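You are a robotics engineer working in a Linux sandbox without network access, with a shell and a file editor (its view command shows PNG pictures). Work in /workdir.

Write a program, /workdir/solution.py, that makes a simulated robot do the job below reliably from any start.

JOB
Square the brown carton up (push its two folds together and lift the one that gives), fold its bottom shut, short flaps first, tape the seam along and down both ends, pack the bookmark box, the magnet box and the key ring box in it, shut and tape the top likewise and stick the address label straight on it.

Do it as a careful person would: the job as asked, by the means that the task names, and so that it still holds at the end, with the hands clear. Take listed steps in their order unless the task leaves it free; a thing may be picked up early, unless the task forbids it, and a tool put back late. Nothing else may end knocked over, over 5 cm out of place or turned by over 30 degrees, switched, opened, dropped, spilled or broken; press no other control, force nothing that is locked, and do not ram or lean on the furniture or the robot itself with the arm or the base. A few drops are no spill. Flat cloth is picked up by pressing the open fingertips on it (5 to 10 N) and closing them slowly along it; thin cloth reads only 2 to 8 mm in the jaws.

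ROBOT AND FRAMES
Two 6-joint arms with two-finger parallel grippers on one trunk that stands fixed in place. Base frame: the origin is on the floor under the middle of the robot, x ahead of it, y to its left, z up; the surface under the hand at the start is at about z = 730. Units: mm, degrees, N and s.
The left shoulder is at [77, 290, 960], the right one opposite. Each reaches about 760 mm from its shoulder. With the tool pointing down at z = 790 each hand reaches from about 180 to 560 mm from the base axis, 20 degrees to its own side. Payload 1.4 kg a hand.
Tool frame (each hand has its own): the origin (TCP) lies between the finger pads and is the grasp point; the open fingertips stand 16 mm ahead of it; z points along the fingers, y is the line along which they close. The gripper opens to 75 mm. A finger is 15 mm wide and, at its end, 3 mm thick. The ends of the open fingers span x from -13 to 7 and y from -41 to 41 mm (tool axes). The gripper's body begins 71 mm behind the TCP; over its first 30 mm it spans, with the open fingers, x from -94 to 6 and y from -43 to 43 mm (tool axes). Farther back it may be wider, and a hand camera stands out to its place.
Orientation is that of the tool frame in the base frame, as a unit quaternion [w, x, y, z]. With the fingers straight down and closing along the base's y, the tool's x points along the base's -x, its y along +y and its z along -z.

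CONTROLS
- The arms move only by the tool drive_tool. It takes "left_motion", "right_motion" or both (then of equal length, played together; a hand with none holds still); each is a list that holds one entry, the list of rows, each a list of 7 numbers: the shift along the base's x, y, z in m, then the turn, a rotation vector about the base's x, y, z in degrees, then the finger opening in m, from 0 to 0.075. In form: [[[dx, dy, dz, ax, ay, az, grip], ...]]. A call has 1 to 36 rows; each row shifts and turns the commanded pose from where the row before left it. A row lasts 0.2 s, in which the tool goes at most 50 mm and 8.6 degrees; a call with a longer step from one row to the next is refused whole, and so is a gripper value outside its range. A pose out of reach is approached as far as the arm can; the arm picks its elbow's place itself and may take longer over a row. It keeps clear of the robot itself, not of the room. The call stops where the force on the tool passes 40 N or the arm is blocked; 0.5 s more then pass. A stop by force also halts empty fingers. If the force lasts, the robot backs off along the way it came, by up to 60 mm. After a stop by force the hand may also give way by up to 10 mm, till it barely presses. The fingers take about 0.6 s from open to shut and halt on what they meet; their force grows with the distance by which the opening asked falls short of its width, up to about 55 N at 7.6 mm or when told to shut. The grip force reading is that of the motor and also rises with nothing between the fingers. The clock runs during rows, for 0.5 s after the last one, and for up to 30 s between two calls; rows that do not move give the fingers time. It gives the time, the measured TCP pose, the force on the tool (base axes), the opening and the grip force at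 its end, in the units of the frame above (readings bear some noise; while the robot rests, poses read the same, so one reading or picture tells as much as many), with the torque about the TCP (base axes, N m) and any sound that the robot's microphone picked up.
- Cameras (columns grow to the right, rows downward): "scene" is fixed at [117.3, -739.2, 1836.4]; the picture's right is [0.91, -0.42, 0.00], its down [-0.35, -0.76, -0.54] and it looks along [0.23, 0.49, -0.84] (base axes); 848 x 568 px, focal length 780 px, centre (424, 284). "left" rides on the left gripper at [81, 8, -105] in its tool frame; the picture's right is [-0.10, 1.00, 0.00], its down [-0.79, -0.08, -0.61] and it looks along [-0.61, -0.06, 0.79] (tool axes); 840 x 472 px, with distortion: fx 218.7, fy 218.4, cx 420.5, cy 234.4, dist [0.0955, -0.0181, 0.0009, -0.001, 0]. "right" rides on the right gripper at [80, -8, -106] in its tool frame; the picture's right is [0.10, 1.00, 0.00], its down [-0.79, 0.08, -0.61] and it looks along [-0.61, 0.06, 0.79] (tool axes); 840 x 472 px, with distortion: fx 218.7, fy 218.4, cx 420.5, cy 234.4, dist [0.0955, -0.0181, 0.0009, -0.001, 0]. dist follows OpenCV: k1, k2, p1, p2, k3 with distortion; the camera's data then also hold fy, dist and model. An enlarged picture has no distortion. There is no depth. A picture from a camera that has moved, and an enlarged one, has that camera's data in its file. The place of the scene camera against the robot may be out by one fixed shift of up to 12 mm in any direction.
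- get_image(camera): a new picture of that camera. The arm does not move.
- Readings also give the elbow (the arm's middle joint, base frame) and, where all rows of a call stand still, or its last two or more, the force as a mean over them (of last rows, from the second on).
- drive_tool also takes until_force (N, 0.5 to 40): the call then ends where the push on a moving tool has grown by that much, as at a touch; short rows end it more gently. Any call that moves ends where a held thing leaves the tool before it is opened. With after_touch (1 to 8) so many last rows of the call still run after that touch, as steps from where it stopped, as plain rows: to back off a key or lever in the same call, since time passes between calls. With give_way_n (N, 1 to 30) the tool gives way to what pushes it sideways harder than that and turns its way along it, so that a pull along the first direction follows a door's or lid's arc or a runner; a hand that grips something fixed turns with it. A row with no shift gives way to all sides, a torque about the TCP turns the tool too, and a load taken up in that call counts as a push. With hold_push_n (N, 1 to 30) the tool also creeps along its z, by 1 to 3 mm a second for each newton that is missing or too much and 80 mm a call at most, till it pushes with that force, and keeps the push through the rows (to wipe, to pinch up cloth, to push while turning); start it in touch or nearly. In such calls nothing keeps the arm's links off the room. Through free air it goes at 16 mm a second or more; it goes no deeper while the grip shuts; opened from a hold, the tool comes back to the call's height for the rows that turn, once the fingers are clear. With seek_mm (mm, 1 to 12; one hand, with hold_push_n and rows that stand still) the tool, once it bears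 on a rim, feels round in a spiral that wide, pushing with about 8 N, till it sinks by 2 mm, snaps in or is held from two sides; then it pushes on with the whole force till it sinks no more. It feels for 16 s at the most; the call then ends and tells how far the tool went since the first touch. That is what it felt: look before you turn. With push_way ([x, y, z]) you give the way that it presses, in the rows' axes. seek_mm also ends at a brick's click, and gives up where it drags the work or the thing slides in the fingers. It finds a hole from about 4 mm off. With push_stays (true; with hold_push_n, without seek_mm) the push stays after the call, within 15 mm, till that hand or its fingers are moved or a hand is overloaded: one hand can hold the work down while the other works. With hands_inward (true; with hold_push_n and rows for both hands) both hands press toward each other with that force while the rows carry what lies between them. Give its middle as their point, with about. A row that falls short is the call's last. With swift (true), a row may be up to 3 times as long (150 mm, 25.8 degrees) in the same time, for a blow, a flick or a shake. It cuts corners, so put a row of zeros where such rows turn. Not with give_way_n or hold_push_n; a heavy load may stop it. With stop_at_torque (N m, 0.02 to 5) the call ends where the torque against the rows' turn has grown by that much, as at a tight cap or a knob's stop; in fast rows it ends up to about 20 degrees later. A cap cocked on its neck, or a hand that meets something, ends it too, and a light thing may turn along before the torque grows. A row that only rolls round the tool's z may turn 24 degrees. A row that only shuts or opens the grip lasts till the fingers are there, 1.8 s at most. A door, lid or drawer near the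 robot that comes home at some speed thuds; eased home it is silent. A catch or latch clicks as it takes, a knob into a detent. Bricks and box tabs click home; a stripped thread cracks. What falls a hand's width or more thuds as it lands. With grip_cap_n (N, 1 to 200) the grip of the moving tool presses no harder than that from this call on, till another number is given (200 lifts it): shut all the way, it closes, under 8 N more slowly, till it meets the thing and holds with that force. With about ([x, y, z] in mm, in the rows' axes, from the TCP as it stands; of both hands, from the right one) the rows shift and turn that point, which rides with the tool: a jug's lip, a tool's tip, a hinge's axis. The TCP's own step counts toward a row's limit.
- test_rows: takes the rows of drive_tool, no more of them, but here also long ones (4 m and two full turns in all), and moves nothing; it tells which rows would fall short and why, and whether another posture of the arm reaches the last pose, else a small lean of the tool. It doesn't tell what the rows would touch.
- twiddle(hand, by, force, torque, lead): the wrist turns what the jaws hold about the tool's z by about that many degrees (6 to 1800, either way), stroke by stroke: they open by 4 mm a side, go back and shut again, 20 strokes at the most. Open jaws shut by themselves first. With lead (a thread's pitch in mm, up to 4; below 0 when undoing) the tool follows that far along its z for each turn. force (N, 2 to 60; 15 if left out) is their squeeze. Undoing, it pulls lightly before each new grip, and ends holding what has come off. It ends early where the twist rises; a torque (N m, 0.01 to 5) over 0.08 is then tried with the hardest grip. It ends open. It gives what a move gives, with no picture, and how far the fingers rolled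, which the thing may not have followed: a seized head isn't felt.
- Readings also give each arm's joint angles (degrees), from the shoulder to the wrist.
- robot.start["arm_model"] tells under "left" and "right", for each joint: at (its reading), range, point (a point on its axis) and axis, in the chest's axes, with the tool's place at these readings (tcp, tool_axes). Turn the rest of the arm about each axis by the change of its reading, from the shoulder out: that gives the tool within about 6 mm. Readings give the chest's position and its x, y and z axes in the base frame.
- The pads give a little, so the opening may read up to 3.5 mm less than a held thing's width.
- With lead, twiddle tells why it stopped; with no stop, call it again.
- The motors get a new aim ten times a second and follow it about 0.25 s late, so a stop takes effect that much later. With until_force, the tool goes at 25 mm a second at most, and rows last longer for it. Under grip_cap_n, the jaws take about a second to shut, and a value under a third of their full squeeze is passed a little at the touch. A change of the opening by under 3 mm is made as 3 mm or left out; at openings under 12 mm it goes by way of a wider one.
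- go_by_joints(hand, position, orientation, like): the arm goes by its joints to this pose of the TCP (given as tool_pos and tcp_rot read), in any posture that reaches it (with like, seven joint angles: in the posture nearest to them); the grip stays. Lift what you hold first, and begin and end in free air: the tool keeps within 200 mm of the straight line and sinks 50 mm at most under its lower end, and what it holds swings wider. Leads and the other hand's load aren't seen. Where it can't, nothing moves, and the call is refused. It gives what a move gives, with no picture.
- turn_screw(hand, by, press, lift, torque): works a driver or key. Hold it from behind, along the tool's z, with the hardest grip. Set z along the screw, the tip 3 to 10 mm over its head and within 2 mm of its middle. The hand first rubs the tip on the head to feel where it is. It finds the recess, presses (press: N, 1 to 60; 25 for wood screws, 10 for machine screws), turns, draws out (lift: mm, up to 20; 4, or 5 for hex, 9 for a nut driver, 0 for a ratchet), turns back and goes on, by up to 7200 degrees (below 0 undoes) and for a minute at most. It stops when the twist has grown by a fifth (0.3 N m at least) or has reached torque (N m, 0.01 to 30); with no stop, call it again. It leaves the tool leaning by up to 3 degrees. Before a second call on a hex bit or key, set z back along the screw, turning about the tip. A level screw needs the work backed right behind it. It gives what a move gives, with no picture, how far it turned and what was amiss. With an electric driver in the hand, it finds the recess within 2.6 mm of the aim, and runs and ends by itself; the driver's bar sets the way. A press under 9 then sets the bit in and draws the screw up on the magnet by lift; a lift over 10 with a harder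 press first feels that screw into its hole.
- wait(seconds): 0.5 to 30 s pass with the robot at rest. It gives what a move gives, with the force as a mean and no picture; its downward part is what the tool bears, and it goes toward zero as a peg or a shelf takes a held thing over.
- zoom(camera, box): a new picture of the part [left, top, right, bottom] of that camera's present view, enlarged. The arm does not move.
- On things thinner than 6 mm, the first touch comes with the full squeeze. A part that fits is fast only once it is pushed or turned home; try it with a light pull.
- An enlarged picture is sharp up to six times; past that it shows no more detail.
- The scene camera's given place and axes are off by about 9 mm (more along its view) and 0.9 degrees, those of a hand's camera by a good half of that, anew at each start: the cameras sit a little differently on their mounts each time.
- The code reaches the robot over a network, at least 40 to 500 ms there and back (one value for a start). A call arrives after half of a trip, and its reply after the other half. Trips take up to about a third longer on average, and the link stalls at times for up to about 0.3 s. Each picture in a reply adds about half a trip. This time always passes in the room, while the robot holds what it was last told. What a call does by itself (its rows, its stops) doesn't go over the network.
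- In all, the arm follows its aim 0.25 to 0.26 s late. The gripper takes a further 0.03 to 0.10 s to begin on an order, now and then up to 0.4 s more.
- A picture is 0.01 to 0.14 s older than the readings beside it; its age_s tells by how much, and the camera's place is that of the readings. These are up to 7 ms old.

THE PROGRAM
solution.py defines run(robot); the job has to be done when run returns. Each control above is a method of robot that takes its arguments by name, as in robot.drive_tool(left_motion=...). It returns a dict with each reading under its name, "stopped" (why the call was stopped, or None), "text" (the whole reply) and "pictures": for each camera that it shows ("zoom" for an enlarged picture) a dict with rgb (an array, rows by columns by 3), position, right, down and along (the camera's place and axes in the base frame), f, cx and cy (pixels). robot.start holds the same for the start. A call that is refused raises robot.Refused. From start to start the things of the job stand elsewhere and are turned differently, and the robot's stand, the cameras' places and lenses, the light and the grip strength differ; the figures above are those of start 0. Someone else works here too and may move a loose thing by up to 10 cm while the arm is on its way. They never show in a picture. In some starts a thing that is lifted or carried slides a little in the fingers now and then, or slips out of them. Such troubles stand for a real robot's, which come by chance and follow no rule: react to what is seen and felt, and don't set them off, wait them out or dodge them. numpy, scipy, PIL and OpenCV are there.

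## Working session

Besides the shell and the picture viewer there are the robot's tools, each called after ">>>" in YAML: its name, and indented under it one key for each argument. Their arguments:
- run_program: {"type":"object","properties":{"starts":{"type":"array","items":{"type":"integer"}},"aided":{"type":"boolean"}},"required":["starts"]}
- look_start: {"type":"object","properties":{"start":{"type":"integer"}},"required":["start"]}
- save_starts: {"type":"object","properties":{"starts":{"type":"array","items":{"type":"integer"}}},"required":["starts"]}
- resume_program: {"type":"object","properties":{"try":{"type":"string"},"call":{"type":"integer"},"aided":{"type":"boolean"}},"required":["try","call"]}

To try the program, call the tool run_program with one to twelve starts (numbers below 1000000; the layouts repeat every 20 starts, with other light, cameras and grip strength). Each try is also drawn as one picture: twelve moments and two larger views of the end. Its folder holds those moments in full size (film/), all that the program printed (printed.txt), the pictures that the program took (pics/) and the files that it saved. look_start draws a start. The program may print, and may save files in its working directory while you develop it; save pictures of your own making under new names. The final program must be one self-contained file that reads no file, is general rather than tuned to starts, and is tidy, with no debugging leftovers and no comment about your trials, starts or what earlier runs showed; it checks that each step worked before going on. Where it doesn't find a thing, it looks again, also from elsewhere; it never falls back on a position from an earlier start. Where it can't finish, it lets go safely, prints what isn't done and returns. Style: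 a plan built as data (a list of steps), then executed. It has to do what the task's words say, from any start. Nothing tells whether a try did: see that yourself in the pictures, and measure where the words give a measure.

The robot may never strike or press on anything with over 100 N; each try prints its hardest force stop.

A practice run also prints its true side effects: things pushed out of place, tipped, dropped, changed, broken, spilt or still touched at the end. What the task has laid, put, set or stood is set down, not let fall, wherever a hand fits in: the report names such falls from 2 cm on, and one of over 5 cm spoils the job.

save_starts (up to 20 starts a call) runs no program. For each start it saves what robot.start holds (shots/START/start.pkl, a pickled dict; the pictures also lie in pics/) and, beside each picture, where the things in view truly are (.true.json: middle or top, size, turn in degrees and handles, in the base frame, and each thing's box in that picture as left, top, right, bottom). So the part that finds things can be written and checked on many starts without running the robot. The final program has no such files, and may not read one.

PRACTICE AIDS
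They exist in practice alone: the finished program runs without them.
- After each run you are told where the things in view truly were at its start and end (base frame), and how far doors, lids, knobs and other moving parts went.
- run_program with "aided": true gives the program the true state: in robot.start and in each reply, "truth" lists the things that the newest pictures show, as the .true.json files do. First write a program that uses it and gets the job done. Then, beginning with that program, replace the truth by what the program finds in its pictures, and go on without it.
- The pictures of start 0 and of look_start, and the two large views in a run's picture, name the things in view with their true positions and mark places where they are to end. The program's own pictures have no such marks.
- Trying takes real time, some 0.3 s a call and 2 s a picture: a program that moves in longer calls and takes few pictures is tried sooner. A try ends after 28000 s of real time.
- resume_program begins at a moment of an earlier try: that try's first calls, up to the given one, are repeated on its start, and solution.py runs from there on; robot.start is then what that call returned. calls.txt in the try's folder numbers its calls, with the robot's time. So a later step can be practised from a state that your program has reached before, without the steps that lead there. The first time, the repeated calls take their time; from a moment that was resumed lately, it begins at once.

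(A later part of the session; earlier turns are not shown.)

```bash
cd /workdir/fin; cat h_open.py i_fold.py
```

```text
# ---------------------------------------------------------------- opening the flat carton and standing it up

OPEN_SHEAR = 62  # about where a squared carton comes to rest
DRAG_FORCE = 8


def carton_ease(job, moments, places, floor):
    """The margin of some work on the carton, which meanwhile takes up these places."""
    least = job.rig.ease(moments, [CARTON], floor)
    for place in places:
        if least > floor:
            least = min(least, job.space(place, CARTON, overhang=25))
    return least


def between(a, b, count):
    """Places on the way from one place of a thing to another, which is the last."""
    return [b.placed(a.centre + (b.centre - a.centre) * share, a.yaw + wrap(b.yaw - a.yaw) * share)
            for share in np.arange(1, count + 1) / count]


def swung(shear):
    """How far the lying carton's right fold has come from where it lay flat."""
    c, s = cos_sin(shear)
    return vec(0, 160 * (1 - c), 160 * s)


def best_tilt(job, moments, floor=-math.inf, tilts=(0, 12, 24, 36), enough=20):
    """How far a hand is best tilted forward for some moments on the carton, and the margin."""
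    return best(tilts, lambda tilt, low: job.rig.ease(moments(tilt), [CARTON], max(low, floor)), enough)


def layer_hold(carton, tilt):
    """The fingertips before the open end, from where they go in to hold the lower layer down."""
    turn = rz(carton.yaw)
    return tip_at(carton.left_fold() + turn @ (-144, -125, 0), turn @ ry(-tilt) @ leaning(-90))


def hold_tilt(job, carton, floor=-math.inf):
    tilt, margin = best_tilt(job, lambda tilt: [{LEFT: layer_hold(carton, tilt).up(up)} for up in (14, 60)], floor, (27, 21, 15, 9), 6)
    return tilt, min(margin + 4, tilt - 5)


def fold_lift(carton, tilt):
    turn = rz(carton.yaw)
    return tip_at(carton.left_fold() + turn @ (-55, -392, 0), turn @ rx(22) @ leaning(0, tilt))


def lift_moments(carton, tilt):
    return [{RIGHT: fold_lift(carton, tilt).moved(shift)} for shift in ((0, 0, 12), (0, -12, 60), (0, 50, 95))]


def fold_stop(carton, tilt):
    turn = rz(carton.yaw)
    return tip_at(carton.left_fold() + turn @ (-0.4 * tilt, 10, 0), turn @ rx(-30) @ leaning(0, tilt))


def stop_moments(carton, tilt):
    return [{LEFT: fold_stop(carton, tilt).moved(shift)} for shift in ((0, 0, 0), (0, 25, 15), (0, 0, 70))]


def fold_push(carton, tilt, shear, shift=(0, 0, 0), press=0.0):
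    """The right fold between the fingertips: the upper one lies on top, the lower one pushes."""
    c, s = cos_sin(max(shear, 50))
    place = vec(0, -382 + 20 + 16.7 * c / s, 6) + swung(shear) + shift
    turn = rz(carton.yaw)
    return tip_at(carton.left_fold() + turn @ place, turn @ rx(40) @ leaning(0, tilt), 26.0, TIP + (0, 13, 0)).pushing(-press * UP)


def push_moments(carton, tilt):
    return [{RIGHT: fold_push(carton, tilt, shear, shift)} for shear, shift in ((10, (0, -16, 5)), (122, (0, 0, 0)), (OPEN_SHEAR, (0, -30, 60)))]


def opening_ease(job, carton, stand, floor):
    """The margin for opening the carton where it lies, and for raising it from there to where it is to stand."""
    tips = [layer_hold(carton, 0).point, fold_stop(carton, 0).point]
    least = min(-2 * job.things["table"].overhang(tips) - 10, job.space(carton, CARTON))
    if least > floor:
        least = min(least, hold_tilt(job, carton, floor)[1])
    for moments in (lift_moments, stop_moments, push_moments):
        if least > floor:
            least = min(least, best_tilt(job, partial(moments, carton), floor)[1])
    if least > floor:
        ways = raisings(carton.sheared(OPEN_SHEAR), stand, few=True)
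        least = min(least, best(ways, lambda way, low: raising_ease(job, way, max(low, floor)), least)[1])
    return least


def drag_tip(carton, hand, depth, tilt, inward):
    point = (carton.at(depth, 80 * SIDE[hand], 52.7) if carton.upright
             else at_height(carton.at(0, 115 * SIDE[hand], depth), TABLE_Z + 7))
    return tip_at(point, leaning(-inward * SIDE[hand], tilt))


def drag(job, target):
    """Slides the flat or the shut carton over the table under two fingertips."""
    rig = job.rig

    def score(hand, touch, floor):
        moments = [{hand: drag_tip(place, hand, *touch).up(up)} for place in (job.carton, target) for up in (5, 50)]
        return rig.ease(moments, [CARTON], floor)

    def tips(place, up=0, force=0):
        return {hand: drag_tip(place, hand, *touches[hand]).up(up).pushing(-force * UP) for hand in HANDS}

    options = nearest_first(both_ways(45, 2), (15, 0, 30, 40, -12), (10, 45, 80))
    touches = {hand: choose(options, partial(score, hand), "slide the carton", enough=15) for hand in HANDS}
    job.approach(CARTON, tips(job.carton, 50))
    rig.move(tips(job.carton, 25))
    rig.settle(*HANDS)
    rig.move(tips(job.carton), tips(job.carton, 0, DRAG_FORCE), speed=6)
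    rig.move(*(tips(place, 0, DRAG_FORCE) for place in slide_way(job, target) or [target]), speed=10)
    job.carton = target
    rig.move(tips(target, 50))
    if not job.glance(CARTON, HANDS, spans={"x": 21, "y": 21}):
        job.find(CARTON, RIGHT)


def slide_way(job, target):
    """Places on a free way for the carton, or None."""
    tight = min(6, *(job.space(place, CARTON, overhang=90) - 2 for place in (job.carton, target)))
    for back in (0, 25, 50):
        middle = between(job.carton, target, 2)[0].varied("x", -back)
        way = between(job.carton, middle, 3) + between(middle, target, 3)
        if all(job.space(place, CARTON, overhang=90) > tight for place in way):
            return way
    return None


def lay_ready(job):
    """Slides the flat carton to where both hands can open it, unless it lies there."""
    stand = next(standing_places(job, OPEN_SHEAR))

    def score(place, floor):
        least = opening_ease(job, place, stand, max(floor, -5))
        return least if least <= max(floor, -5) or slide_way(job, place) else -5

    for _ in range(3):
        margin = opening_ease(job, job.carton, stand, -5)
        if margin > 8:
            return
        spots = nearest_first(both_ways(8, 10), both_ways(20, 5), both_ways(4, 3))
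        target = choose((job.carton.placed(vec(420 + x, -170 + y, 0), yaw) for x, y, yaw in spots), score,
                        "open the carton", enough=18, least=-2)
        if margin > max(-2, opening_ease(job, target, stand, -5) - 4):
            return
        drag(job, target)


def prise(job):
    """Loosens the flat carton's creases by lifting its right fold a little."""
    rig = job.rig
    tilts = hold_tilt(job, job.carton)[0], best_tilt(job, partial(lift_moments, job.carton))[0]

    def above(height):
        return {LEFT: layer_hold(job.carton, tilts[0]).up(height), RIGHT: fold_lift(job.carton, tilts[1]).up(height)}

    job.approach(CARTON, above(60), ["shear"])
    turn = rz(job.carton.yaw)
    rig.move(above(15))
    rig.settle(*HANDS)
    lifter = rig.feel_down(RIGHT, 30).up(2)
    rig.move({RIGHT: lifter})
    holder = rig.feel_down(LEFT, 30)
    rig.move({LEFT: holder.up(7)}, {LEFT: holder.moved(turn @ (20, 0, 7))}, speed=4)
    rig.move({LEFT: holder.moved(turn @ (20, 0, 3)).pushing(-16 * UP)}, speed=4)
    lifter = lifter.moved(turn @ (-2, 18, 0))
    rig.move({RIGHT: lifter}, speed=3)
    rig.move(*({RIGHT: lifter.moved(turn @ (swung(shear) + (-4, 5, 0)))} for shear in range(5, 36, 5)), speed=6)
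    rig.move(*({RIGHT: lifter.moved(turn @ (swung(shear) + (-4, 0, 0)))} for shear in range(30, 9, -5)),
             {RIGHT: lifter.moved(turn @ (0, -20, 15))}, {RIGHT: lifter.moved(turn @ (0, -30, 60))}, speed=8)
    rig.move({LEFT: holder.moved(turn @ (20, 0, 7))}, {LEFT: holder.moved(turn @ (-5, 0, 7))}, {LEFT: holder.up(60)}, speed=8)
    job.carton = job.carton.sheared(7)
    if not job.glance(CARTON, HANDS, spans={"shear": 6}):
        job.find(CARTON, RIGHT, spans={"shear": 6})


def push_folds(job):
    """Pushes the two folds together, lifting the right one, and bends the carton past square."""
    rig = job.rig
    stop_tilt, tilt = (best_tilt(job, partial(moments, job.carton))[0] for moments in (stop_moments, push_moments))
    job.approach(CARTON, {LEFT: fold_stop(job.carton, stop_tilt).up(70),
                          RIGHT: fold_push(job.carton, tilt, job.carton.shear, (0, -16, 60))}, ["shear"])
    carton = job.carton
    fold = partial(fold_push, carton, tilt)
    rig.move({LEFT: fold_stop(carton, stop_tilt).up(15), RIGHT: fold(carton.shear, (0, -16, 14))})
    rig.settle(*HANDS)
    stop = rig.feel_down(LEFT, 30)
    rig.move({LEFT: stop.pushing(-3 * UP), RIGHT: fold(carton.shear, (0, -16, 2))}, speed=5)
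    for shear in np.linspace(carton.shear, 88, 7):
        rig.move({RIGHT: fold(shear, (0, np.interp(shear, (10, 30, 88), (12, 14, 5)), 2))}, speed=8, loose=True)
    unloaded = rig[RIGHT].read("contact_force")[2]
    rig.move({RIGHT: fold(88, (0, 5, 0), 11)}, speed=5, loose=True)
    if rig[RIGHT].read("contact_force")[2] > unloaded + 5:
        rig.move({LEFT: stop.moved((0, 12, 5))}, speed=4)
        rig.move({LEFT: stop.moved((0, 25, 15))}, {LEFT: stop.moved((0, 25, 100))}, {LEFT: stop.moved((-20, 120, 170))})
        for shear, press in ((100, 10), (111, 8), (122, 6), (105, 8), (88, 9), (75, 8)):
            rig.move({RIGHT: fold(shear, (0, 5, 0), press)}, speed=8, loose=True)
    rig.move({RIGHT: fold(OPEN_SHEAR, (0, 0, 0), 4)}, {RIGHT: fold(OPEN_SHEAR - 10, (0, -10, 15))}, speed=8, loose=True)
    rig.move({RIGHT: fold(OPEN_SHEAR, (0, -30, 60)), LEFT: rig[LEFT].aim.up(40)}, loose=True)
    job.carton = carton.sheared(OPEN_SHEAR)


def square_up(job):
    if job.carton.shear < 40:
        for _ in range(4):
            lay_ready(job)
            if job.carton.shear > 7:
                break
            prise(job)
        push_folds(job)
    job.find(CARTON, LEFT, ["shear"], {"shear": 30, "x": 28, "y": 42, "yaw": 12})
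    if job.carton.shear < 40:
        raise Trouble("the carton has not opened")


# -- raising it by its upper flap

RAISING = ((0, 0, 0), (10, 0, 2), (20, 0, 5), (30, 0, 10), (45, 0, 22), (60, 0.2, 30), (75, 0.6, 30), (90, 1, 20))


def standing_places(job, shear):
    """Free places for the carton to be raised to, from where both hands can take it."""
    upright = Carton(vec(0, 0, 0), np.eye(3), shear).resting()
    for x, y in nearest_first(both_ways(20, 5), both_ways(30, 3)):
        place = upright.placed(vec(380 + x, -90 + y, 0), 35)
        if carton_ease(job, [over_shorts(place), short_pinch(place)], [place], 15) > 15:
            yield place
    raise Trouble("there is no room to stand the carton")


def raising(carton, stand, along, skew, dip, side):
    """The places of a carton that is raised onto its far end, each with the aim of the hand on its upper flap."""
    start = carton.on_flap("far", 0, 48, along)
    pin = (start - carton.centre) @ carton.rotation
    end, way = stand.at(*pin), []
    for tilt, share, lift in RAISING:
        turn = rz(carton.yaw + wrap(stand.yaw - carton.yaw, -60 * (side < 0)) * share)
        place = replace(carton, rotation=turn @ ry(tilt - 90)).resting()
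        point = at_height(start + (end - start) * tilt / 90, place.at(*pin)[2] + lift)
        way.append((replace(place, centre=point - place.rotation @ pin),
                    Aim(point, turn @ ry(max(tilt, dip)) @ sideways(skew, 0, side), 0.0)))
    return way


def raisings(carton, stand, few=False):
    pinches = itertools.product(*(((20, 35), (30, 60), (-30, -60)) if few else ((20, 28, 35, 45), (30, 60, 0), (-45, -30, -65, -15))))
    return (raising(carton, stand, along, skew, dip, 1) for dip, along, skew in pinches)


def before_flap(aim):
    return aim.back(65).up(10).gripping(62.0)


def off_flap(place, aim):
    turn = rz(place.yaw)
    return Aim(aim.tcp + 37 * UP, turn @ ry(-15) @ turn.T @ aim.rotation, 40.0)


def raising_ease(job, way, floor, hand=LEFT):
    (lying, first), last = way[0], way[-1]
    moments = [{hand: before_flap(first)}, {hand: first.gripping(50.0), "at": lying}, {hand: off_flap(*last)}]
    return carton_ease(job, moments + [{hand: aim} for _, aim in way[1:]], [place for place, _ in way[3::2]], floor)


def raise_carton(job, hand, ways):
    """Stands the lying carton on its far end; ways gives the options for a carton."""
    rig = job.rig

    def chosen():
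        return choose(ways(job.carton), lambda way, floor: raising_ease(job, way, floor, hand), "stand the carton up", enough=14)

    job.park(OTHER[hand])
    job.approach(CARTON, {hand: before_flap(chosen()[0][1])}, ["shear", "far"])
    places, aims = zip(*chosen())
    rig.move({hand: aims[0].back(55).gripping(62.0)})
    rig.settle(hand)
    rig.move({hand: aims[0].gripping(62.0)}, {hand: aims[0].gripping(45.0)}, speed=15)
    rig.grip([hand], 0.0, 7)
    rig.move(*({hand: aim} for aim in aims[1:4]), speed=9)
    rig.move(*({hand: aim} for aim in aims[4:]), speed=15, grip_cap_n=30)
    rig.move({hand: aims[-1].up(-18)}, speed=4)
    job.carton = places[-1].resting()
    rig.grip([hand], 40.0)
    rig.move({hand: off_flap(places[-1], aims[-1])}, loose=True)


def stand_up(job):
    """Stands the carton on its top flaps, so that its bottom is up."""
    if not job.carton.upright:
        stands = list(itertools.islice(standing_places(job, job.carton.shear), 4))
        raise_carton(job, LEFT, lambda carton: (way for stand in stands for way in raisings(carton, stand)))
    job.find(CARTON, RIGHT, SIDES, {"x": 21, "y": 21, "yaw": 12, "shear": 12})


# ---------------------------------------------------------------- folding the flaps

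def short_pinch(carton, lift=0.0, grip=0.0):
    """Both hands on the short flaps of the upright carton."""
    return {hand: Aim(carton.on_flap(hand, 0, 58, 10 * SIDE[hand]) + lift * UP, leaning(carton.yaw + carton.shear - 90, 25), grip)
            for hand in HANDS}


def over_shorts(carton):
    return {hand: replace(aim.back(50), rotation=ry(-12) @ aim.rotation) for hand, aim in short_pinch(carton, 15, 75.0).items()}


def short_push(carton, angle, lift, up=0):
    """The fingertips of both hands on the outside of the short flaps."""
    return {hand: tip_at(carton.on_flap(hand, angle, 60, -8 * SIDE[hand], lift) + up * UP,
                         rz(carton.yaw - 12 * (hand == RIGHT)) @ ry(-18) @ leaning(-90 * SIDE[hand], 30), 36.0) for hand in HANDS}


def bent(carton, shear):
    """The carton at another shear, turned so that both hands have an easy reach."""
    return replace(carton, shear=shear).placed(carton.centre, carton.yaw - 0.6 * (shear - 90))


def folding_ease(job, carton, floor):
    moments = [over_shorts(carton), short_pinch(carton), short_push(carton, 0, 40, 45), short_push(carton, 0, 40), short_push(carton, SHORT_PEAK, 3)]
    if carton.under < 45:
        moments.append(short_pinch(bent(carton, 130), 8))
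    return carton_ease(job, moments, [carton], floor)


def folding_place(job):
    square = replace(job.carton, shear=90.0)
    spots = nearest_first(both_ways(20, 3), both_ways(25, 3), both_ways(8, 1))
    return choose((square.placed(vec(380 + x, -80 + y, 0), yaw) for x, y, yaw in spots),
                  lambda place, floor: folding_ease(job, place, floor), "fold the short flaps", enough=20)


def carry(job, target, peak=None):
    """Takes the upright carton to the target by its short flaps, on the way bending it to a peak shear."""
    rig = job.rig
    job.approach(CARTON, over_shorts(job.carton), ["shear", *SIDES])
    rig.settle(*HANDS)
    rig.move(short_pinch(job.carton, 0, 75.0), speed=15)
    rig.grip(HANDS, 0.0)
    way = [job.carton, *between(job.carton, target, 2)]
    if peak:
        way += [bent(target, shear) for shear in (90 + (peak - 90) * share for share in (0.5, 1, 0.5))] + [target]
    rig.move(*(short_pinch(place, 8) for place in way), speed=15)
    rig.move(short_pinch(target), speed=5)
    job.carton = target
    rig.grip(HANDS, 70.0)
    rig.move(over_shorts(target), loose=True)
    if not job.glance(CARTON, HANDS, SIDES, {"shear": 18}):
        job.find(CARTON, LEFT, SIDES, {"shear": 30})


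def set_square(job):
    """Sets the upright carton before the robot, bending it until it stays square."""
    peak = 130
    for _ in range(3):
        carry(job, folding_place(job), peak)
        if abs(job.carton.shear - 90) < 5:
            return
        peak = min(145, peak + 90 - job.carton.shear) if job.carton.shear < 90 else 180 - job.carton.shear - 10
    raise Trouble("the carton does not stay square")


SHORT_PEAK = 137


def fold_shorts(job):
    """Folds both short flaps in, so far that they stay nearly flat."""
    rig = job.rig
    job.approach(CARTON, short_push(job.carton, 0, 40, 45), ["shear", *SIDES])
    carton = job.carton
    rig.settle(*HANDS)
    rig.move(short_push(carton, 0, 40), short_push(carton, 0, 20))
    rig.move(*(short_push(carton, angle, 3) for angle in np.linspace(10, SHORT_PEAK, 12)), speed=8, loose=True)
    rig.move(short_push(carton, 90, 5), short_push(carton, 70, 5), short_push(carton, 70, 5, 75), speed=10, loose=True)
    job.carton = carton.folded(left=72, right=72)
    if not job.glance(CARTON, HANDS, ["shear", *SIDES]):
        job.find(CARTON, LEFT, ["shear", "far", "near"], {"left": 72, "right": 72})
    if min(map(job.carton.flap, HANDS)) < 55:
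        raise Trouble("the short flaps have not stayed in")


def long_pinch(carton, side, angle, grip=0.0):
    """The left hand on the left end of a long flap."""
    sign = 1 if side == "far" else -1
    return Aim(carton.on_flap(side, angle, 58, 86 * sign), carton.rotation @ ry(-sign * angle) @ leaning(-90, 58), grip)


def shorts_hold(carton, up=0):
    """The open right hand with a fingertip on each short flap."""
    return tip_at(carton.at(-35 - 0.15 * max(0, up - 40), 0, 42 + up), carton.rotation @ leaning(0, 15 + max(0, up - 40) / 9), 75.0)


def far_press(carton, angle, lift):
    return tip_at(carton.on_flap("far", angle, 62, -45, lift), carton.rotation @ ry(-18) @ leaning(-90))


def near_press(carton, angle, lift, force=0.0):
    """The left hand with one fingertip on the near flap; when that is flat, the other is on the far flap."""
    c, s = cos_sin(angle)
    aim = tip_at(carton.on_flap("near", angle, 62, -72, lift) + 19 * carton.rotation[:, 0], carton.rotation @ leaning(-90, 40), 34.0)
    return aim.pushing(carton.rotation @ (force * c, 0, -force * s))


def long_moments(carton):
    pinches = [long_pinch(carton, side, angle, 30.0).back(back) for side, angle, back in
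               (("far", 0, 0), ("far", 66, 0), ("far", 66, 70), ("near", 0, 70), ("near", 68, 0), ("near", 38, 70))]
    others = [shorts_hold(carton, 125), shorts_hold(carton), far_press(carton, 66, 5).up(70), far_press(carton, 90, 2)]
    return [{LEFT: aim} for aim in pinches + [near_press(carton, 36, 20).up(45)]] + [{RIGHT: aim} for aim in others]


def pinch_long(job, side):
    rig = job.rig
    job.approach(CARTON, {LEFT: long_pinch(job.carton, side, job.carton.flap(side), 50.0).back(70)}, SIDES)
    aim = long_pinch(job.carton, side, job.carton.flap(side), 50.0)
    rig.move({LEFT: aim.back(55)})
    rig.settle(LEFT)
    rig.move({LEFT: aim}, speed=15)
    rig.grip([LEFT], 0.0)
    if rig[LEFT].gap() < 1.5:
        raise Trouble(f"the {side} flap is not between the fingers")


def bend_long(job, carton, side, *angles):
    job.rig.move(*({LEFT: long_pinch(carton, side, angle)} for angle in angles), turn=5)
    job.carton = job.carton.folded(**{side: angles[-1]})


def leave_long(job, opening):
    job.rig.grip([LEFT], opening)
    job.rig.move({LEFT: job.rig[LEFT].aim.back(70)}, loose=True)


def fold_far(job, place):
    """Draws the carton to its place by the far flap, and folds that over the short flaps. The right hand holds it."""
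    rig = job.rig
    job.park(RIGHT)
    pinch_long(job, "far")
    rig.move(*({LEFT: long_pinch(stage, "far", 0)} for stage in between(job.carton, place, 5)), speed=12, turn=4)
    job.carton = job.carton.placed(place.centre, place.yaw).folded(far=0)
    rig.travel({RIGHT: shorts_hold(job.carton, 125)})
    if not job.glance(CARTON, HANDS, ["shear", *SIDES]):
        raise Trouble("the carton has not come along")
    carton = job.carton
    rig.move({RIGHT: shorts_hold(carton, 40)})
    rig.settle(RIGHT)
    rig.move({RIGHT: shorts_hold(carton)}, speed=10)
    bend_long(job, place, "far", 10, 20, 30, 42)
    rig.move({RIGHT: shorts_hold(carton, 115)}, {LEFT: long_pinch(place, "far", 54)},
             {LEFT: long_pinch(place, "far", 66), RIGHT: far_press(carton, 66, 5).up(70)}, {RIGHT: far_press(carton, 66, 5).up(10)})
    rig.move({RIGHT: far_press(carton, 66, -2)}, speed=5)
    leave_long(job, 26.0)
    rig.move({RIGHT: far_press(carton, 78, 0)}, {RIGHT: far_press(carton, 90, 2).pushing(-8 * UP)}, speed=8)
    job.carton = carton.folded(far=90, left=90, right=90)
    if rig[RIGHT].here().point[2] > carton.at(0, 0, 62)[2]:
        raise Trouble("the far flap does not go down")


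def fold_near(job):
    """Folds the near flap down. The left hand takes over both long flaps."""
    rig = job.rig
    pinch_long(job, "near")
    bend_long(job, job.carton, "near", 10, 20, 30, 42, 54, 68, 54, 38)
    leave_long(job, 34.0)
    job.carton = job.carton.folded(near=25)
    job.approach(CARTON, {LEFT: near_press(job.carton, 36, 20).up(45)}, ["near"])
    carton = job.carton
    rig.settle(LEFT)
    rig.move({LEFT: near_press(carton, 36, 15)})
    rig.move(*({LEFT: near_press(carton, angle, 2, force)} for angle, force in ((36, 0), (48, 1), (60, 2.5), (75, 4), (90, 6))),
             speed=8, loose=True)
    rig.move({LEFT: near_press(carton, 90, 5, 12), RIGHT: rig[RIGHT].aim.up(3)}, speed=4, loose=True)
    rig.move({RIGHT: rig[RIGHT].aim.up(70)})
    job.carton = carton.folded(near=90)


def fold_longs(job):
    """Folds both long flaps down where the carton can be taped, and keeps the left hand on them."""
    fold_far(job, taping_place(job))
    fold_near(job)
    job.rig.travel({RIGHT: shorts_hold(job.carton, 125).moved(job.carton.rotation @ (-20, -120, 0))})
    if not job.glance(CARTON, HANDS, ["shear", "far", "near"]) or min(job.carton.flap("far"), job.carton.flap("near")) < 78:
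        raise Trouble("the long flaps are not held down")
    job.holding = True
```

```bash
cd /workdir/fin; cat j_tape.py k_turn.py l_pack.py m_label.py z_plan.py
```

```text
# ---------------------------------------------------------------- taping

GUN_UPRIGHT = rz(-90) @ np.array([[0, 1, 0], [0, 0, -1], [-1, 0, 0]])
Stop = namedtuple("Stop", "along height pitch against force", defaults=(None, 0.0))
Stop.__doc__ = "A place of the gun's roller along the seam and over the top, the gun's pitch, and what it bears on."
RIGHT_END, TOP, LEFT_END = (0, 1, 0), (0, 0, -1), (0, -1, 0)
BESIDE = Stop(-200, 30, 5)
SET_ON = [Stop(-165, -30, 5), Stop(-150, -42, 2), Stop(-135, -42, 2)]
UP_THE_END = [Stop(-128, -42, 2, RIGHT_END), *(Stop(-125, height, 2, RIGHT_END, 4.5) for height in (-42, -24, -6)),
              Stop(-124, 7, 2, RIGHT_END, 1), Stop(-120, 16, 4, RIGHT_END), Stop(-108, 15, 8, RIGHT_END)]
FIRST_HALF = [Stop(along, 11.5, 10, TOP, 7) for along in (-104, -80, -55, -30, -5, 15)]
SECOND_HALF = [Stop(along, 11.5, pitch, TOP, 7) for along, pitch in ((40, 20), (62, 30), (84, 40), (104, 48))]
DOWN_THE_END = [Stop(135, 14, 50, TOP), Stop(140, -20, 50), Stop(132, -22, 50),
                *(Stop(125, height, 50, LEFT_END, 4.5) for height in (-22, -8, -25, -42)), Stop(140, -42, 50, LEFT_END)]
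TEAR_OFF = [Stop(along, -42, pitch) for along, pitch in
            ((160, 45), (175, 35), (190, 25), (200, 20), (210, 15), (220, 10), (230, 10), (240, 10))] + [Stop(240, 40, 10)]


def roller_aim(held, carton, stop):
    """The aim that brings the gun, as it lies in the hand, to a stop."""
    rotation = carton.rotation @ GUN_UPRIGHT @ rz(stop.pitch)
    gun = Gun(carton.at(0, stop.along, 52.7 + stop.height) - rotation @ GUN_ROLLER, rotation)
    return replace(held.aim_for(gun), at=held.at(*GUN_ROLLER), push=stop.force * carton.rotation @ (stop.against or NO_PUSH))


def anchor(carton, up=0, out=0):
    """The left fingertips on the far flap, where they keep the carton from sliding."""
    return tip_at(carton.at(50 + 60 * out, -15 + 45 * out, 55.7 + up), carton.rotation @ leaning(-135, 48, -30))


def taping_ease(job, carton, floor):
    held = job.things[GUN].seen_from(working_grasp(job.things[GUN]))
    stops = (BESIDE, SET_ON[1], FIRST_HALF[0], SECOND_HALF[-1], DOWN_THE_END[0], DOWN_THE_END[-1], *TEAR_OFF[-2:])
    moments = [{RIGHT: roller_aim(held, carton, stop), "cargo": {RIGHT: held}} for stop in stops]
    moments += [{LEFT: aim} for aim in (near_press(carton, 90, 5), anchor(carton, 37, 1), anchor(carton), anchor(carton, 70))]
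    return min(job.rig.ease(moments, [CARTON, GUN], floor), carton_ease(job, long_moments(carton), between(job.carton, carton, 2), floor))


def taping_place(job):
    spots = nearest_first(both_ways(15, 3), both_ways(20, 3), both_ways(5, 2))
    return choose((job.carton.placed(vec(410 + x, -100 + y, 0), 46 + yaw) for x, y, yaw in spots),
                  partial(taping_ease, job), "tape the carton", enough=16)


def roll(job, stops):
    """Takes the gun through the stops, at each making up for what it is off, except against the carton."""
    arm = job.rig[RIGHT]
    for stop in stops:
        job.rig.move({RIGHT: roller_aim(arm.cargo, job.carton, stop)}, speed=8, turn=4)
        arm.correct(0.7, job.carton.rotation @ (stop.against or NO_PUSH))


def lay_tape(job):
    """Runs one strip up the right end, along the seam and down the left end, and tears it off."""
    rig, carton = job.rig, job.carton
    roll(job, SET_ON + UP_THE_END + FIRST_HALF)
    job.holding = False
    clear = rig[LEFT].aim.up(30)
    rig.move({LEFT: rig[LEFT].aim.up(0)}, speed=4, loose=True)
    rig.move({LEFT: clear}, {LEFT: clear.moved(carton.rotation @ (70, 20, 15))}, {LEFT: anchor(carton, 37, 1)}, loose=True)
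    roll(job, SECOND_HALF)
    rig.move({LEFT: anchor(carton, 27)}, {LEFT: anchor(carton, 3)})
    rig.move({LEFT: anchor(carton).pushing(-13 * UP)}, speed=5)
    roll(job, DOWN_THE_END)
    rig.move({LEFT: anchor(carton, 70)})
    job.park(LEFT)
    roll(job, TEAR_OFF)


def tape(job):
    rig = job.rig
    if rig[RIGHT].cargo is None:
        pick_gun(job, working_grasp)
        rig.move({RIGHT: rig[RIGHT].aim.up(90)}, speed=15)
    rig.travel({RIGHT: roller_aim(rig[RIGHT].cargo, job.carton, BESIDE)}, speed=30)
    rig.settle(RIGHT)
    job.sight_load(RIGHT, HANDS)
    lay_tape(job)


def lay_gun_down(job):
    if RIGHT in job.loads:
        put_back(job, RIGHT)
    job.find(GUN, RIGHT)


# ---------------------------------------------------------------- turning the carton over

def best_tool(job, usual, moments, floor=-math.inf, enough=12):
    """Of the tool orientations round a usual heading, tilt and roll: the one that suits the moments, and the margin."""
    tools = (leaning(*np.add(usual, change)) for change in nearest_first(both_ways(20, 2), both_ways(10, 1), both_ways(30, 1)))
    return best(tools, lambda tool, low: job.rig.ease(moments(tool), [CARTON], max(low, floor)), enough)


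def steering_tip(carton, hand, tool, off=0):
    """The fingertips on a long wall, where they turn the carton to the left."""
    return tip_at(carton.at(SIDE[hand] * (86.4 + off), SIDE[hand] * 70, 15), tool)


def steering_tools(job, target, floor=-math.inf):
    def moments(hand, tool):
        return [{hand: steering_tip(job.carton, hand, tool, 25).up(60)},
                *({hand: steering_tip(place, hand, tool), "at": place} for place in (job.carton, target))]
    return {hand: best_tool(job, usual, partial(moments, hand), floor) for hand, usual in ((LEFT, (-100, 50, -150)), (RIGHT, (80, 40, 150)))}


def steer(job, target):
    """Turns and slides the upright carton between two fingertips."""
    rig, tools = job.rig, steering_tools(job, target)

    def tips(place, off=0, up=0):
        return {hand: steering_tip(place, hand, tools[hand][0], off).up(up) for hand in HANDS}

    job.approach(CARTON, tips(job.carton, 25, 60))
    rig.move(tips(job.carton, 25))
    rig.settle(*HANDS)
    rig.move(*(tips(place) for place in [job.carton, *between(job.carton, target, 4)]), speed=8)
    job.carton = target
    rig.move(tips(target, 25), tips(target, 25, 60))
    if not job.glance(CARTON, HANDS, spans={"x": 21, "y": 21, "yaw": 12}):
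        job.find(CARTON, RIGHT)


def tipped(carton, angle):
    """The carton, standing on its flaps, tipped about the lower edge of the near one."""
    rotation = carton.rotation @ ry(-angle)
    return replace(carton, centre=carton.at(-83.4, 0, -131) + rotation @ (83.4, 0, 131), rotation=rotation)


def lying(carton):
    """The carton once it has been tipped onto its near wall, with its open end as the one to be worked on."""
    return Carton(tipped(carton, 90).centre, rz(carton.yaw + 180) @ ry(-90), under=90.0).resting()


def tipping_push(carton, tool, angle, off=0):
    return tip_at(tipped(carton, angle).at(86.4 + off, 0, 37), tool)


def foot_stop(carton, tool, off=0):
    return tip_at(carton.at(-88.4 - off, 0, -123), tool)


def receiver(carton, angle, back=0):
    """The right fingers under the upper edge of the near wall."""
    rotation = sideways(carton.yaw - 15, np.interp(angle, (70, 85), (15, 30)), 1)
    point = tipped(carton, angle).at(-83.4, 0, 53) + (22 - back) * rotation[:, 2] - 6 * UP
    return tip_at(at_height(point, max(point[2], TABLE_Z + 7)), rotation)


def tipping_tools(job, carton, floor=-math.inf):
    def pushes(tool):
        return [{LEFT: tipping_push(carton, tool, angle), "at": tipped(carton, angle)} for angle in (0, 20, 40)]

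    def stops(tool):
        return [{RIGHT: foot_stop(carton, tool), "at": tipped(carton, 20)}, {RIGHT: foot_stop(carton, tool, 40).up(60)}]

    return {LEFT: best_tool(job, (-80, 50, -90), pushes, floor), RIGHT: best_tool(job, (60, 60, 90), stops, floor)}


def packing_stands(carton):
    spots = nearest_first(both_ways(20, 2), both_ways(20, 2), both_ways(10, 1))
    upright = Carton(vec(0, 0, 0), np.eye(3), under=carton.under).resting()
    return [upright.placed(vec(400 + x, -200 + y, 0), yaw - 165) for x, y, yaw in spots]


def second_raisings(job, carton, count=12):
    stands = [stand for stand in packing_stands(carton) if job.space(stand, CARTON) > 25][:count]
    pinches = nearest_first((-30, 0, -60), (30, 45, 15), (20, 28, 35))
    return (raising(carton, stand, along, skew, dip, -1) for stand in stands for along, skew, dip in pinches)


def turning_ease(job, carton, floor):
    moments = [{RIGHT: receiver(carton, angle, back)} for angle, back in ((44, 40), (44, 0), (70, 0), (85, 0), (85, 45))]
    least = carton_ease(job, moments, [tipped(carton, angle) for angle in (0, 45, 90)], floor)
    for tools in (tipping_tools, steering_tools):
        if least > floor:
            least = min(least, *(margin for _, margin in tools(job, carton, floor).values()))
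    if least > floor:
        ways = second_raisings(job, lying(carton), 1)
        least = min(least, best(ways, lambda way, low: raising_ease(job, way, max(low, floor)), least)[1])
    return least


def set_sideways(job):
    """Turns the carton until it can be tipped to the right."""
    job.find(CARTON, RIGHT)
    spots = nearest_first(both_ways(15, 2), both_ways(20, 2), both_ways(6, 1))
    target = choose((job.carton.placed(vec(400 + x, -50 + y, 0), 78 + yaw) for x, y, yaw in spots),
                    partial(turning_ease, job), "turn the carton over", enough=10, least=-2)
    for _ in range(3):
        if abs(wrap(job.carton.yaw - target.yaw)) < 7 and norm(job.carton.centre - target.centre) < 25:
            return
        steer(job, target)


def tip_over(job):
    """Tips the carton with the left hand and lowers it onto its side with the right."""
    rig = job.rig
    (push_tool, _), (stop_tool, _) = tipping_tools(job, job.carton).values()
    job.approach(CARTON, {LEFT: tipping_push(job.carton, push_tool, 0, 25), RIGHT: foot_stop(job.carton, stop_tool, 40).up(60)})
    carton = job.carton
    push, stop = partial(tipping_push, carton, push_tool), partial(foot_stop, carton, stop_tool)
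    rig.move({LEFT: push(0, 20), RIGHT: stop(20).up(6)})
    rig.settle(*HANDS)
    rig.move({RIGHT: stop()}, speed=8)
    rig.move(*({LEFT: push(angle)} for angle in range(0, 21, 5)), speed=6)
    rig.move({RIGHT: stop(20).back(70)}, {RIGHT: receiver(carton, 44, 40)})
    rig.settle(RIGHT)
    rig.move({RIGHT: receiver(carton, 44)}, speed=15)
    rig.move(*({LEFT: push(angle)} for angle in range(25, 41, 5)), speed=6)
    rig.move({LEFT: push(40, 30)})
    rig.move(*({RIGHT: receiver(carton, angle)} for angle in range(50, 86, 5)), speed=8)
    rig.move({RIGHT: receiver(carton, 85, 45)}, speed=5)
    job.carton = lying(carton)
    rig.move({RIGHT: rig[RIGHT].aim.up(100)})
    job.find(CARTON, LEFT, SIDES, {"x": 21, "y": 21, "yaw": 12})


def stand_on_bottom(job):
    if not job.carton.upright:
        raise_carton(job, LEFT, partial(second_raisings, job))
        job.carton = job.carton.turned_about()
    job.park(LEFT)
    job.find(CARTON, RIGHT, SIDES, {"x": 21, "y": 21, "yaw": 12})


# ---------------------------------------------------------------- packing

Berth = namedtuple("Berth", "across along end")
Berth.__doc__ = "A box's place on the carton's floor, and the end of the carton that the fingers lean to."
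BERTHS = {"bookmark box": Berth(-37, 0, 1), "magnet box": Berth(32, -48, -1), "key ring box": Berth(32, 60, 1)}
CARTON_FLOOR = -47


def packing_grasp(name):
    """The box is held off its middle, so that the gripper stays in the middle of the carton."""
    berth = BERTHS[name]
    return Grasp(15, 27 - berth.along * berth.end, 0, 0)


def berthed(carton, name, up=0, lean=0):
    """A box in its berth, or above it and nearer the carton's middle."""
    berth, size = BERTHS[name], BOXES[name][0]
    across = berth.across * np.interp(up, (30, 100), (1, 0.4))
    rotation = carton.rotation @ ry(-lean * np.sign(berth.across)) @ rz(90 * berth.end)
    return Box(carton.at(across, berth.along, CARTON_FLOOR + size[2] / 2 + size[1] / 2 * cos_sin(lean)[1] + up), rotation, size)


def facing_right_hand(box):
    """The box, seen so that its x points away from the right shoulder."""
    return box.placed(box.centre, wrap(box.yaw, heading(box.centre - SHOULDER[RIGHT]), 180))


def handing_ease(job, name, box, floor):
    box = facing_right_hand(box)
    least = grasp_ease(job, RIGHT, name, box, packing_grasp(name), floor)
    return min(least, job.rig.ease([{RIGHT: box_aim(box, packing_grasp(name)).up(130)}], [name], floor))


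def hand_over(job, name):
    """Has the left hand lay a box where the right hand can take it, unless it lies there."""
    if handing_ease(job, name, job.things[name], 8) > 8:
        return
    spots = nearest_first(both_ways(25, 3), both_ways(20, 3), (0, 25, 50))
    places = (job.things[name].placed(vec(350 + x, y, 0), yaw) for x, y, yaw in spots)
    places = list(itertools.islice((place for place in places if job.space(place, name) > 22 and handing_ease(job, name, place, 14) > 14), 12))
    move, margin = best_move(job, LEFT, name, [place.placed(place.centre, place.yaw + flip) for place in places for flip in (0, 180)])
    if margin < 2:
        raise Trouble(f"the {name} can't be taken where it lies")
    move_box(job, LEFT, name, *move)


def pack(job, name):
    rig, arm = job.rig, job.rig[RIGHT]
    hand_over(job, name)
    job.park(LEFT)
    job.things[name] = facing_right_hand(job.things[name])
    pick_box(job, RIGHT, name, packing_grasp(name))
    held = arm.cargo

    def over(up, lean=8):
        return held.aim_for(berthed(job.carton, name, up, lean))

    job.approach(CARTON, {RIGHT: over(200, 0)}, SIDES)
    job.sight_load(RIGHT, [RIGHT])
    held = arm.cargo
    rig.move({RIGHT: over(200, 0)})
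    rig.settle(RIGHT)
    rig.move({RIGHT: over(100, 0)}, {RIGHT: over(45)}, speed=12)
    rig.settle(RIGHT)
    rig.move({RIGHT: over(1)}, speed=5)
    job.leave(RIGHT, berthed(job.carton, name))
    opening = held.size[1] + 10
    rig.grip([RIGHT], opening)
    rig.move(*({RIGHT: over(up, lean).gripping(opening)} for up, lean in ((45, 8), (100, 0), (190, 0))), speed=14, loose=True)
    if not job.glance(name, [RIGHT], spans={"x": 14, "y": 14}):
        raise Trouble(f"the {name} is not to be seen in the carton")
    del job.things[name]


def bring_before(job):
    """Sets the packed carton before the robot."""
    carry(job, folding_place(job))


# ---------------------------------------------------------------- the label

LABEL_PINCH = vec(-3, 0, 16)  # in the tool frame
LABEL_ACROSS = 38  # from the seam to the label's middle
Hold = namedtuple("Hold", "skew dip side")


def label_pinch(feeder, hold, depth):
    """The left fingers above and below the label's free end, so deep over it."""
    rotation = sideways(feeder.yaw + hold.skew, hold.dip, hold.side)
    point = feeder.at(20 - LABEL_HALF[0], 0, 0) + (depth - 20) * rz(feeder.yaw + hold.skew)[:, 0]
    return tip_at(point, rotation, 26.0, LABEL_PINCH)


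def label_lay(carton, hold, along, up):
    rotation = sideways(carton.yaw - 90 + hold.skew, hold.dip + 5, hold.side)
    return tip_at(carton.at(LABEL_ACROSS, along, 52.7 + up), rotation, 0.0, LABEL_PINCH)


def dab(carton, tool, along, up=0, across=0):
    return tip_at(carton.at(LABEL_ACROSS + across, along, 52.7 + up), tool)


def dabbing_tool(job, hold, floor=-math.inf):
    def moments(tool):
        return [{RIGHT: dab(job.carton, tool, -60, 70)}, {RIGHT: dab(job.carton, tool, 42, 0, 20)},
                {RIGHT: dab(job.carton, tool, -15), LEFT: label_lay(job.carton, hold, 37, 8)}]
    return best_tool(job, (job.carton.yaw + 30, 25, -30), moments, floor)


def peeling(feeder, hold):
    aim = label_pinch(feeder, hold, 20).gripping(0.0)
    return [aim.moved(feeder.rotation @ (-back, 0, up)) for back, up in ((20, 5), (60, 15), (100, 35), (125, 70))]


def label_hold(job, floor=-math.inf):
    """The way of holding the label that suits both the feeder and the carton, and the margin."""
    feeder, carton = job.things[FEEDER], job.carton

    def score(hold, low):
        taking = [label_pinch(feeder, hold, -35), label_pinch(feeder, hold, 20), *peeling(feeder, hold)]
        least = job.rig.ease([{LEFT: aim} for aim in taking], [FEEDER], max(low, floor))
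        if least > max(low, floor):
            laying = [label_lay(carton, hold, along, up) for along, up in ((28, 85), (37, 8), (82, 8), (150, 50))]
            least = min(least, 4 + job.rig.ease([{LEFT: aim, "at": carton} for aim in laying], [CARTON]))
        return least

    return best((Hold(*values) for values in nearest_first(both_ways(12, 3), (15, 22), (1, -1))), score, 12)


def make_way(job):
    """Slides the shut carton to where the label can be fetched and stuck on, unless it stands there."""
    job.find(FEEDER, LEFT)
    job.find(CARTON, RIGHT)

    def score(place, floor):
        if job.space(place, CARTON) < min(15, job.space(job.carton, CARTON)) or not slide_way(job, place):
            return -5
        with job.supposing(CARTON, place):
            hold, least = label_hold(job, floor)
            return min(least, dabbing_tool(job, hold, floor)[1]) if least > floor else least

    for _ in range(3):
        if score(job.carton, 5) > 5:
            return
        moves = nearest_first(both_ways(25, 3), range(0, -200, -25), both_ways(12, 3))
        drag(job, choose((job.carton.placed(job.carton.centre + (x, y, 0), job.carton.yaw + yaw) for x, y, yaw in moves),
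                         score, "fetch the label", enough=11.9))


def take_label(job):
    rig = job.rig
    job.park(RIGHT)
    hold = label_hold(job)[0]
    job.approach(FEEDER, {LEFT: label_pinch(job.things[FEEDER], hold, -35).up(25)})
    feeder = job.things[FEEDER]
    rig.move({LEFT: label_pinch(feeder, hold, -25)})
    rig.settle(LEFT)
    rig.move({LEFT: label_pinch(feeder, hold, 20)}, speed=10)
    rig.settle(LEFT)
    rig.grip([LEFT], 0.0)
    rig.move(*({LEFT: aim} for aim in peeling(feeder, hold)), speed=8)
    rig[LEFT].cargo = Label(vec(-3, 0, 16) + (0, 0, 37), np.column_stack([UP, (1, 0, 0), (0, 1, 0)]))
    return hold


def stick_label(job):
    rig = job.rig
    make_way(job)
    hold = take_label(job)
    tool = dabbing_tool(job, hold)[0]
    job.approach(CARTON, {LEFT: label_lay(job.carton, hold, 28, 85), RIGHT: dab(job.carton, tool, -60, 70)})
    carton = job.carton
    finger = partial(dab, carton, tool)
    for along, up in ((28, 55), (34, 30), (37, 8)):
        rig.move({LEFT: label_lay(carton, hold, along, up)}, speed=6)
        rig.settle(LEFT)
    rig.move({RIGHT: finger(-40, 25)})
    rig.settle(RIGHT)
    for along in (-40, -15):
        rig.move({RIGHT: finger(along, 12)}, {RIGHT: finger(along).pushing(-7 * UP)}, speed=4)
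    rig[LEFT].cargo = None
    rig.grip([LEFT], 14.0)
    rig.move({LEFT: label_lay(carton, hold, 82, 8).gripping(14.0)}, speed=5, loose=True)
    rig.move({LEFT: label_lay(carton, hold, 150, 50).gripping(14.0), RIGHT: finger(-15, 14)})
    for along, across in ((15, 0), (42, -20), (42, 20), (-42, 20), (-42, -20)):
        over = {RIGHT: finger(along, 14, across)}
        rig.move(over, speed=15)
        rig.move({RIGHT: finger(along, 0, across).pushing(-6 * UP)}, over, speed=5)
    rig.move({RIGHT: finger(-40, 80)})
    job.park(*HANDS)


# ---------------------------------------------------------------- the plan

Step = namedtuple("Step", "words action arguments", defaults=((),))
PLAN = [
    Step("find the things", survey),
    Step("set the boxes aside", clear_boxes),
    Step("lay the tape gun ready", ready_gun),
    Step("square the carton up", square_up),
    Step("stand it bottom up", stand_up),
    Step("set it square", set_square),
    Step("fold the bottom's short flaps", fold_shorts),
    Step("fold the bottom's long flaps", fold_longs),
    Step("tape the bottom", tape),
    Step("lay the tape gun down", lay_gun_down),
    Step("set the carton sideways", set_sideways),
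    Step("tip it over", tip_over),
    Step("stand it on its bottom", stand_on_bottom),
    *(Step(f"pack the {name}", pack, (name,)) for name in BOXES),
    Step("bring the carton before the robot", bring_before),
    Step("fold the top's short flaps", fold_shorts),
    Step("fold the top's long flaps", fold_longs),
    Step("tape the top", tape),
    Step("lay the tape gun down again", lay_gun_down),
    Step("stick the label on", stick_label),
    Step("put the tape gun back", return_gun),
]
TRIES = 4


def back_off(job, hand):
    """Lets go of the carton and takes the hand away from it."""
    arm = job.rig[hand]
    here = arm.here().gripping(max(arm.gap(), min(arm.gap() + 25, 75.0) * (arm.read("finger_force") > 4)))
    ways = [[here, here.back(back), here.back(back).up(up)] for back in (50, 25, 0) for up in (50, 20, 0)]
    way = best(ways, lambda aims, floor: min(arm.solve(aim)[1] for aim in aims[1:]), 0)[0]
    try:
        job.rig.move(*({hand: aim} for aim in way), speed=12, loose=True)
    except Trouble as trouble:
        print(f"Backing off: {trouble}.")


def free_hands(job):
    """After a trouble: notes what has slipped out, sets down what has not, and looks for what fell."""
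    rig = job.rig
    rig.take_reading(rig.robot.wait(seconds=1))
    for hand, load in list(job.loads.items()):
        if rig[hand].gap() < load.gap - 6:
            below = rig[hand].cargo.carried(rig[hand].here())
            job.leave(hand, load.origin.placed(below.centre, below.yaw))
            job.lost.add((load.name, hand))
    for hand in HANDS:
        if hand not in job.loads and not (hand == LEFT and job.holding) and norm(rig[hand].aim.tcp - PARK[hand].tcp) > 20:
            back_off(job, hand)
    for hand in list(job.loads):
        put_back(job, hand)
    for name, hand in sorted(job.lost):
        job.find(name, hand)
        job.lost.remove((name, hand))


def attempt(job, step):
    """Tries a step a few times, and tells whether it was done."""
    tries, troubled = TRIES, False
    while tries > 0:
        try:
            if troubled:
                free_hands(job)
            troubled = False
            step.action(job, *step.arguments)
            return True
        except Moved as news:
            print(f"About to {step.words}: {news}.")
            tries, troubled = tries - 0.25, bool(job.loads)
        except (Trouble, job.rig.robot.Refused) as trouble:
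            print(f"Trying to {step.words}: {trouble}.")
            tries, troubled = tries - 1, True
    return False


def give_up(job):
    job.holding, job.lost = False, set()
    try:
        free_hands(job)
        job.park(*HANDS)
    except (Trouble, job.rig.robot.Refused) as trouble:
        print(f"Letting go: {trouble}.")


def run(robot):
    job = Job(robot)
    for number, step in enumerate(PLAN):
        if not attempt(job, step):
            give_up(job)
            print("Not done: " + "; ".join(step.words for step in PLAN[number:]) + ".")
            return
    print("The carton is packed, taped shut and labelled.")
```

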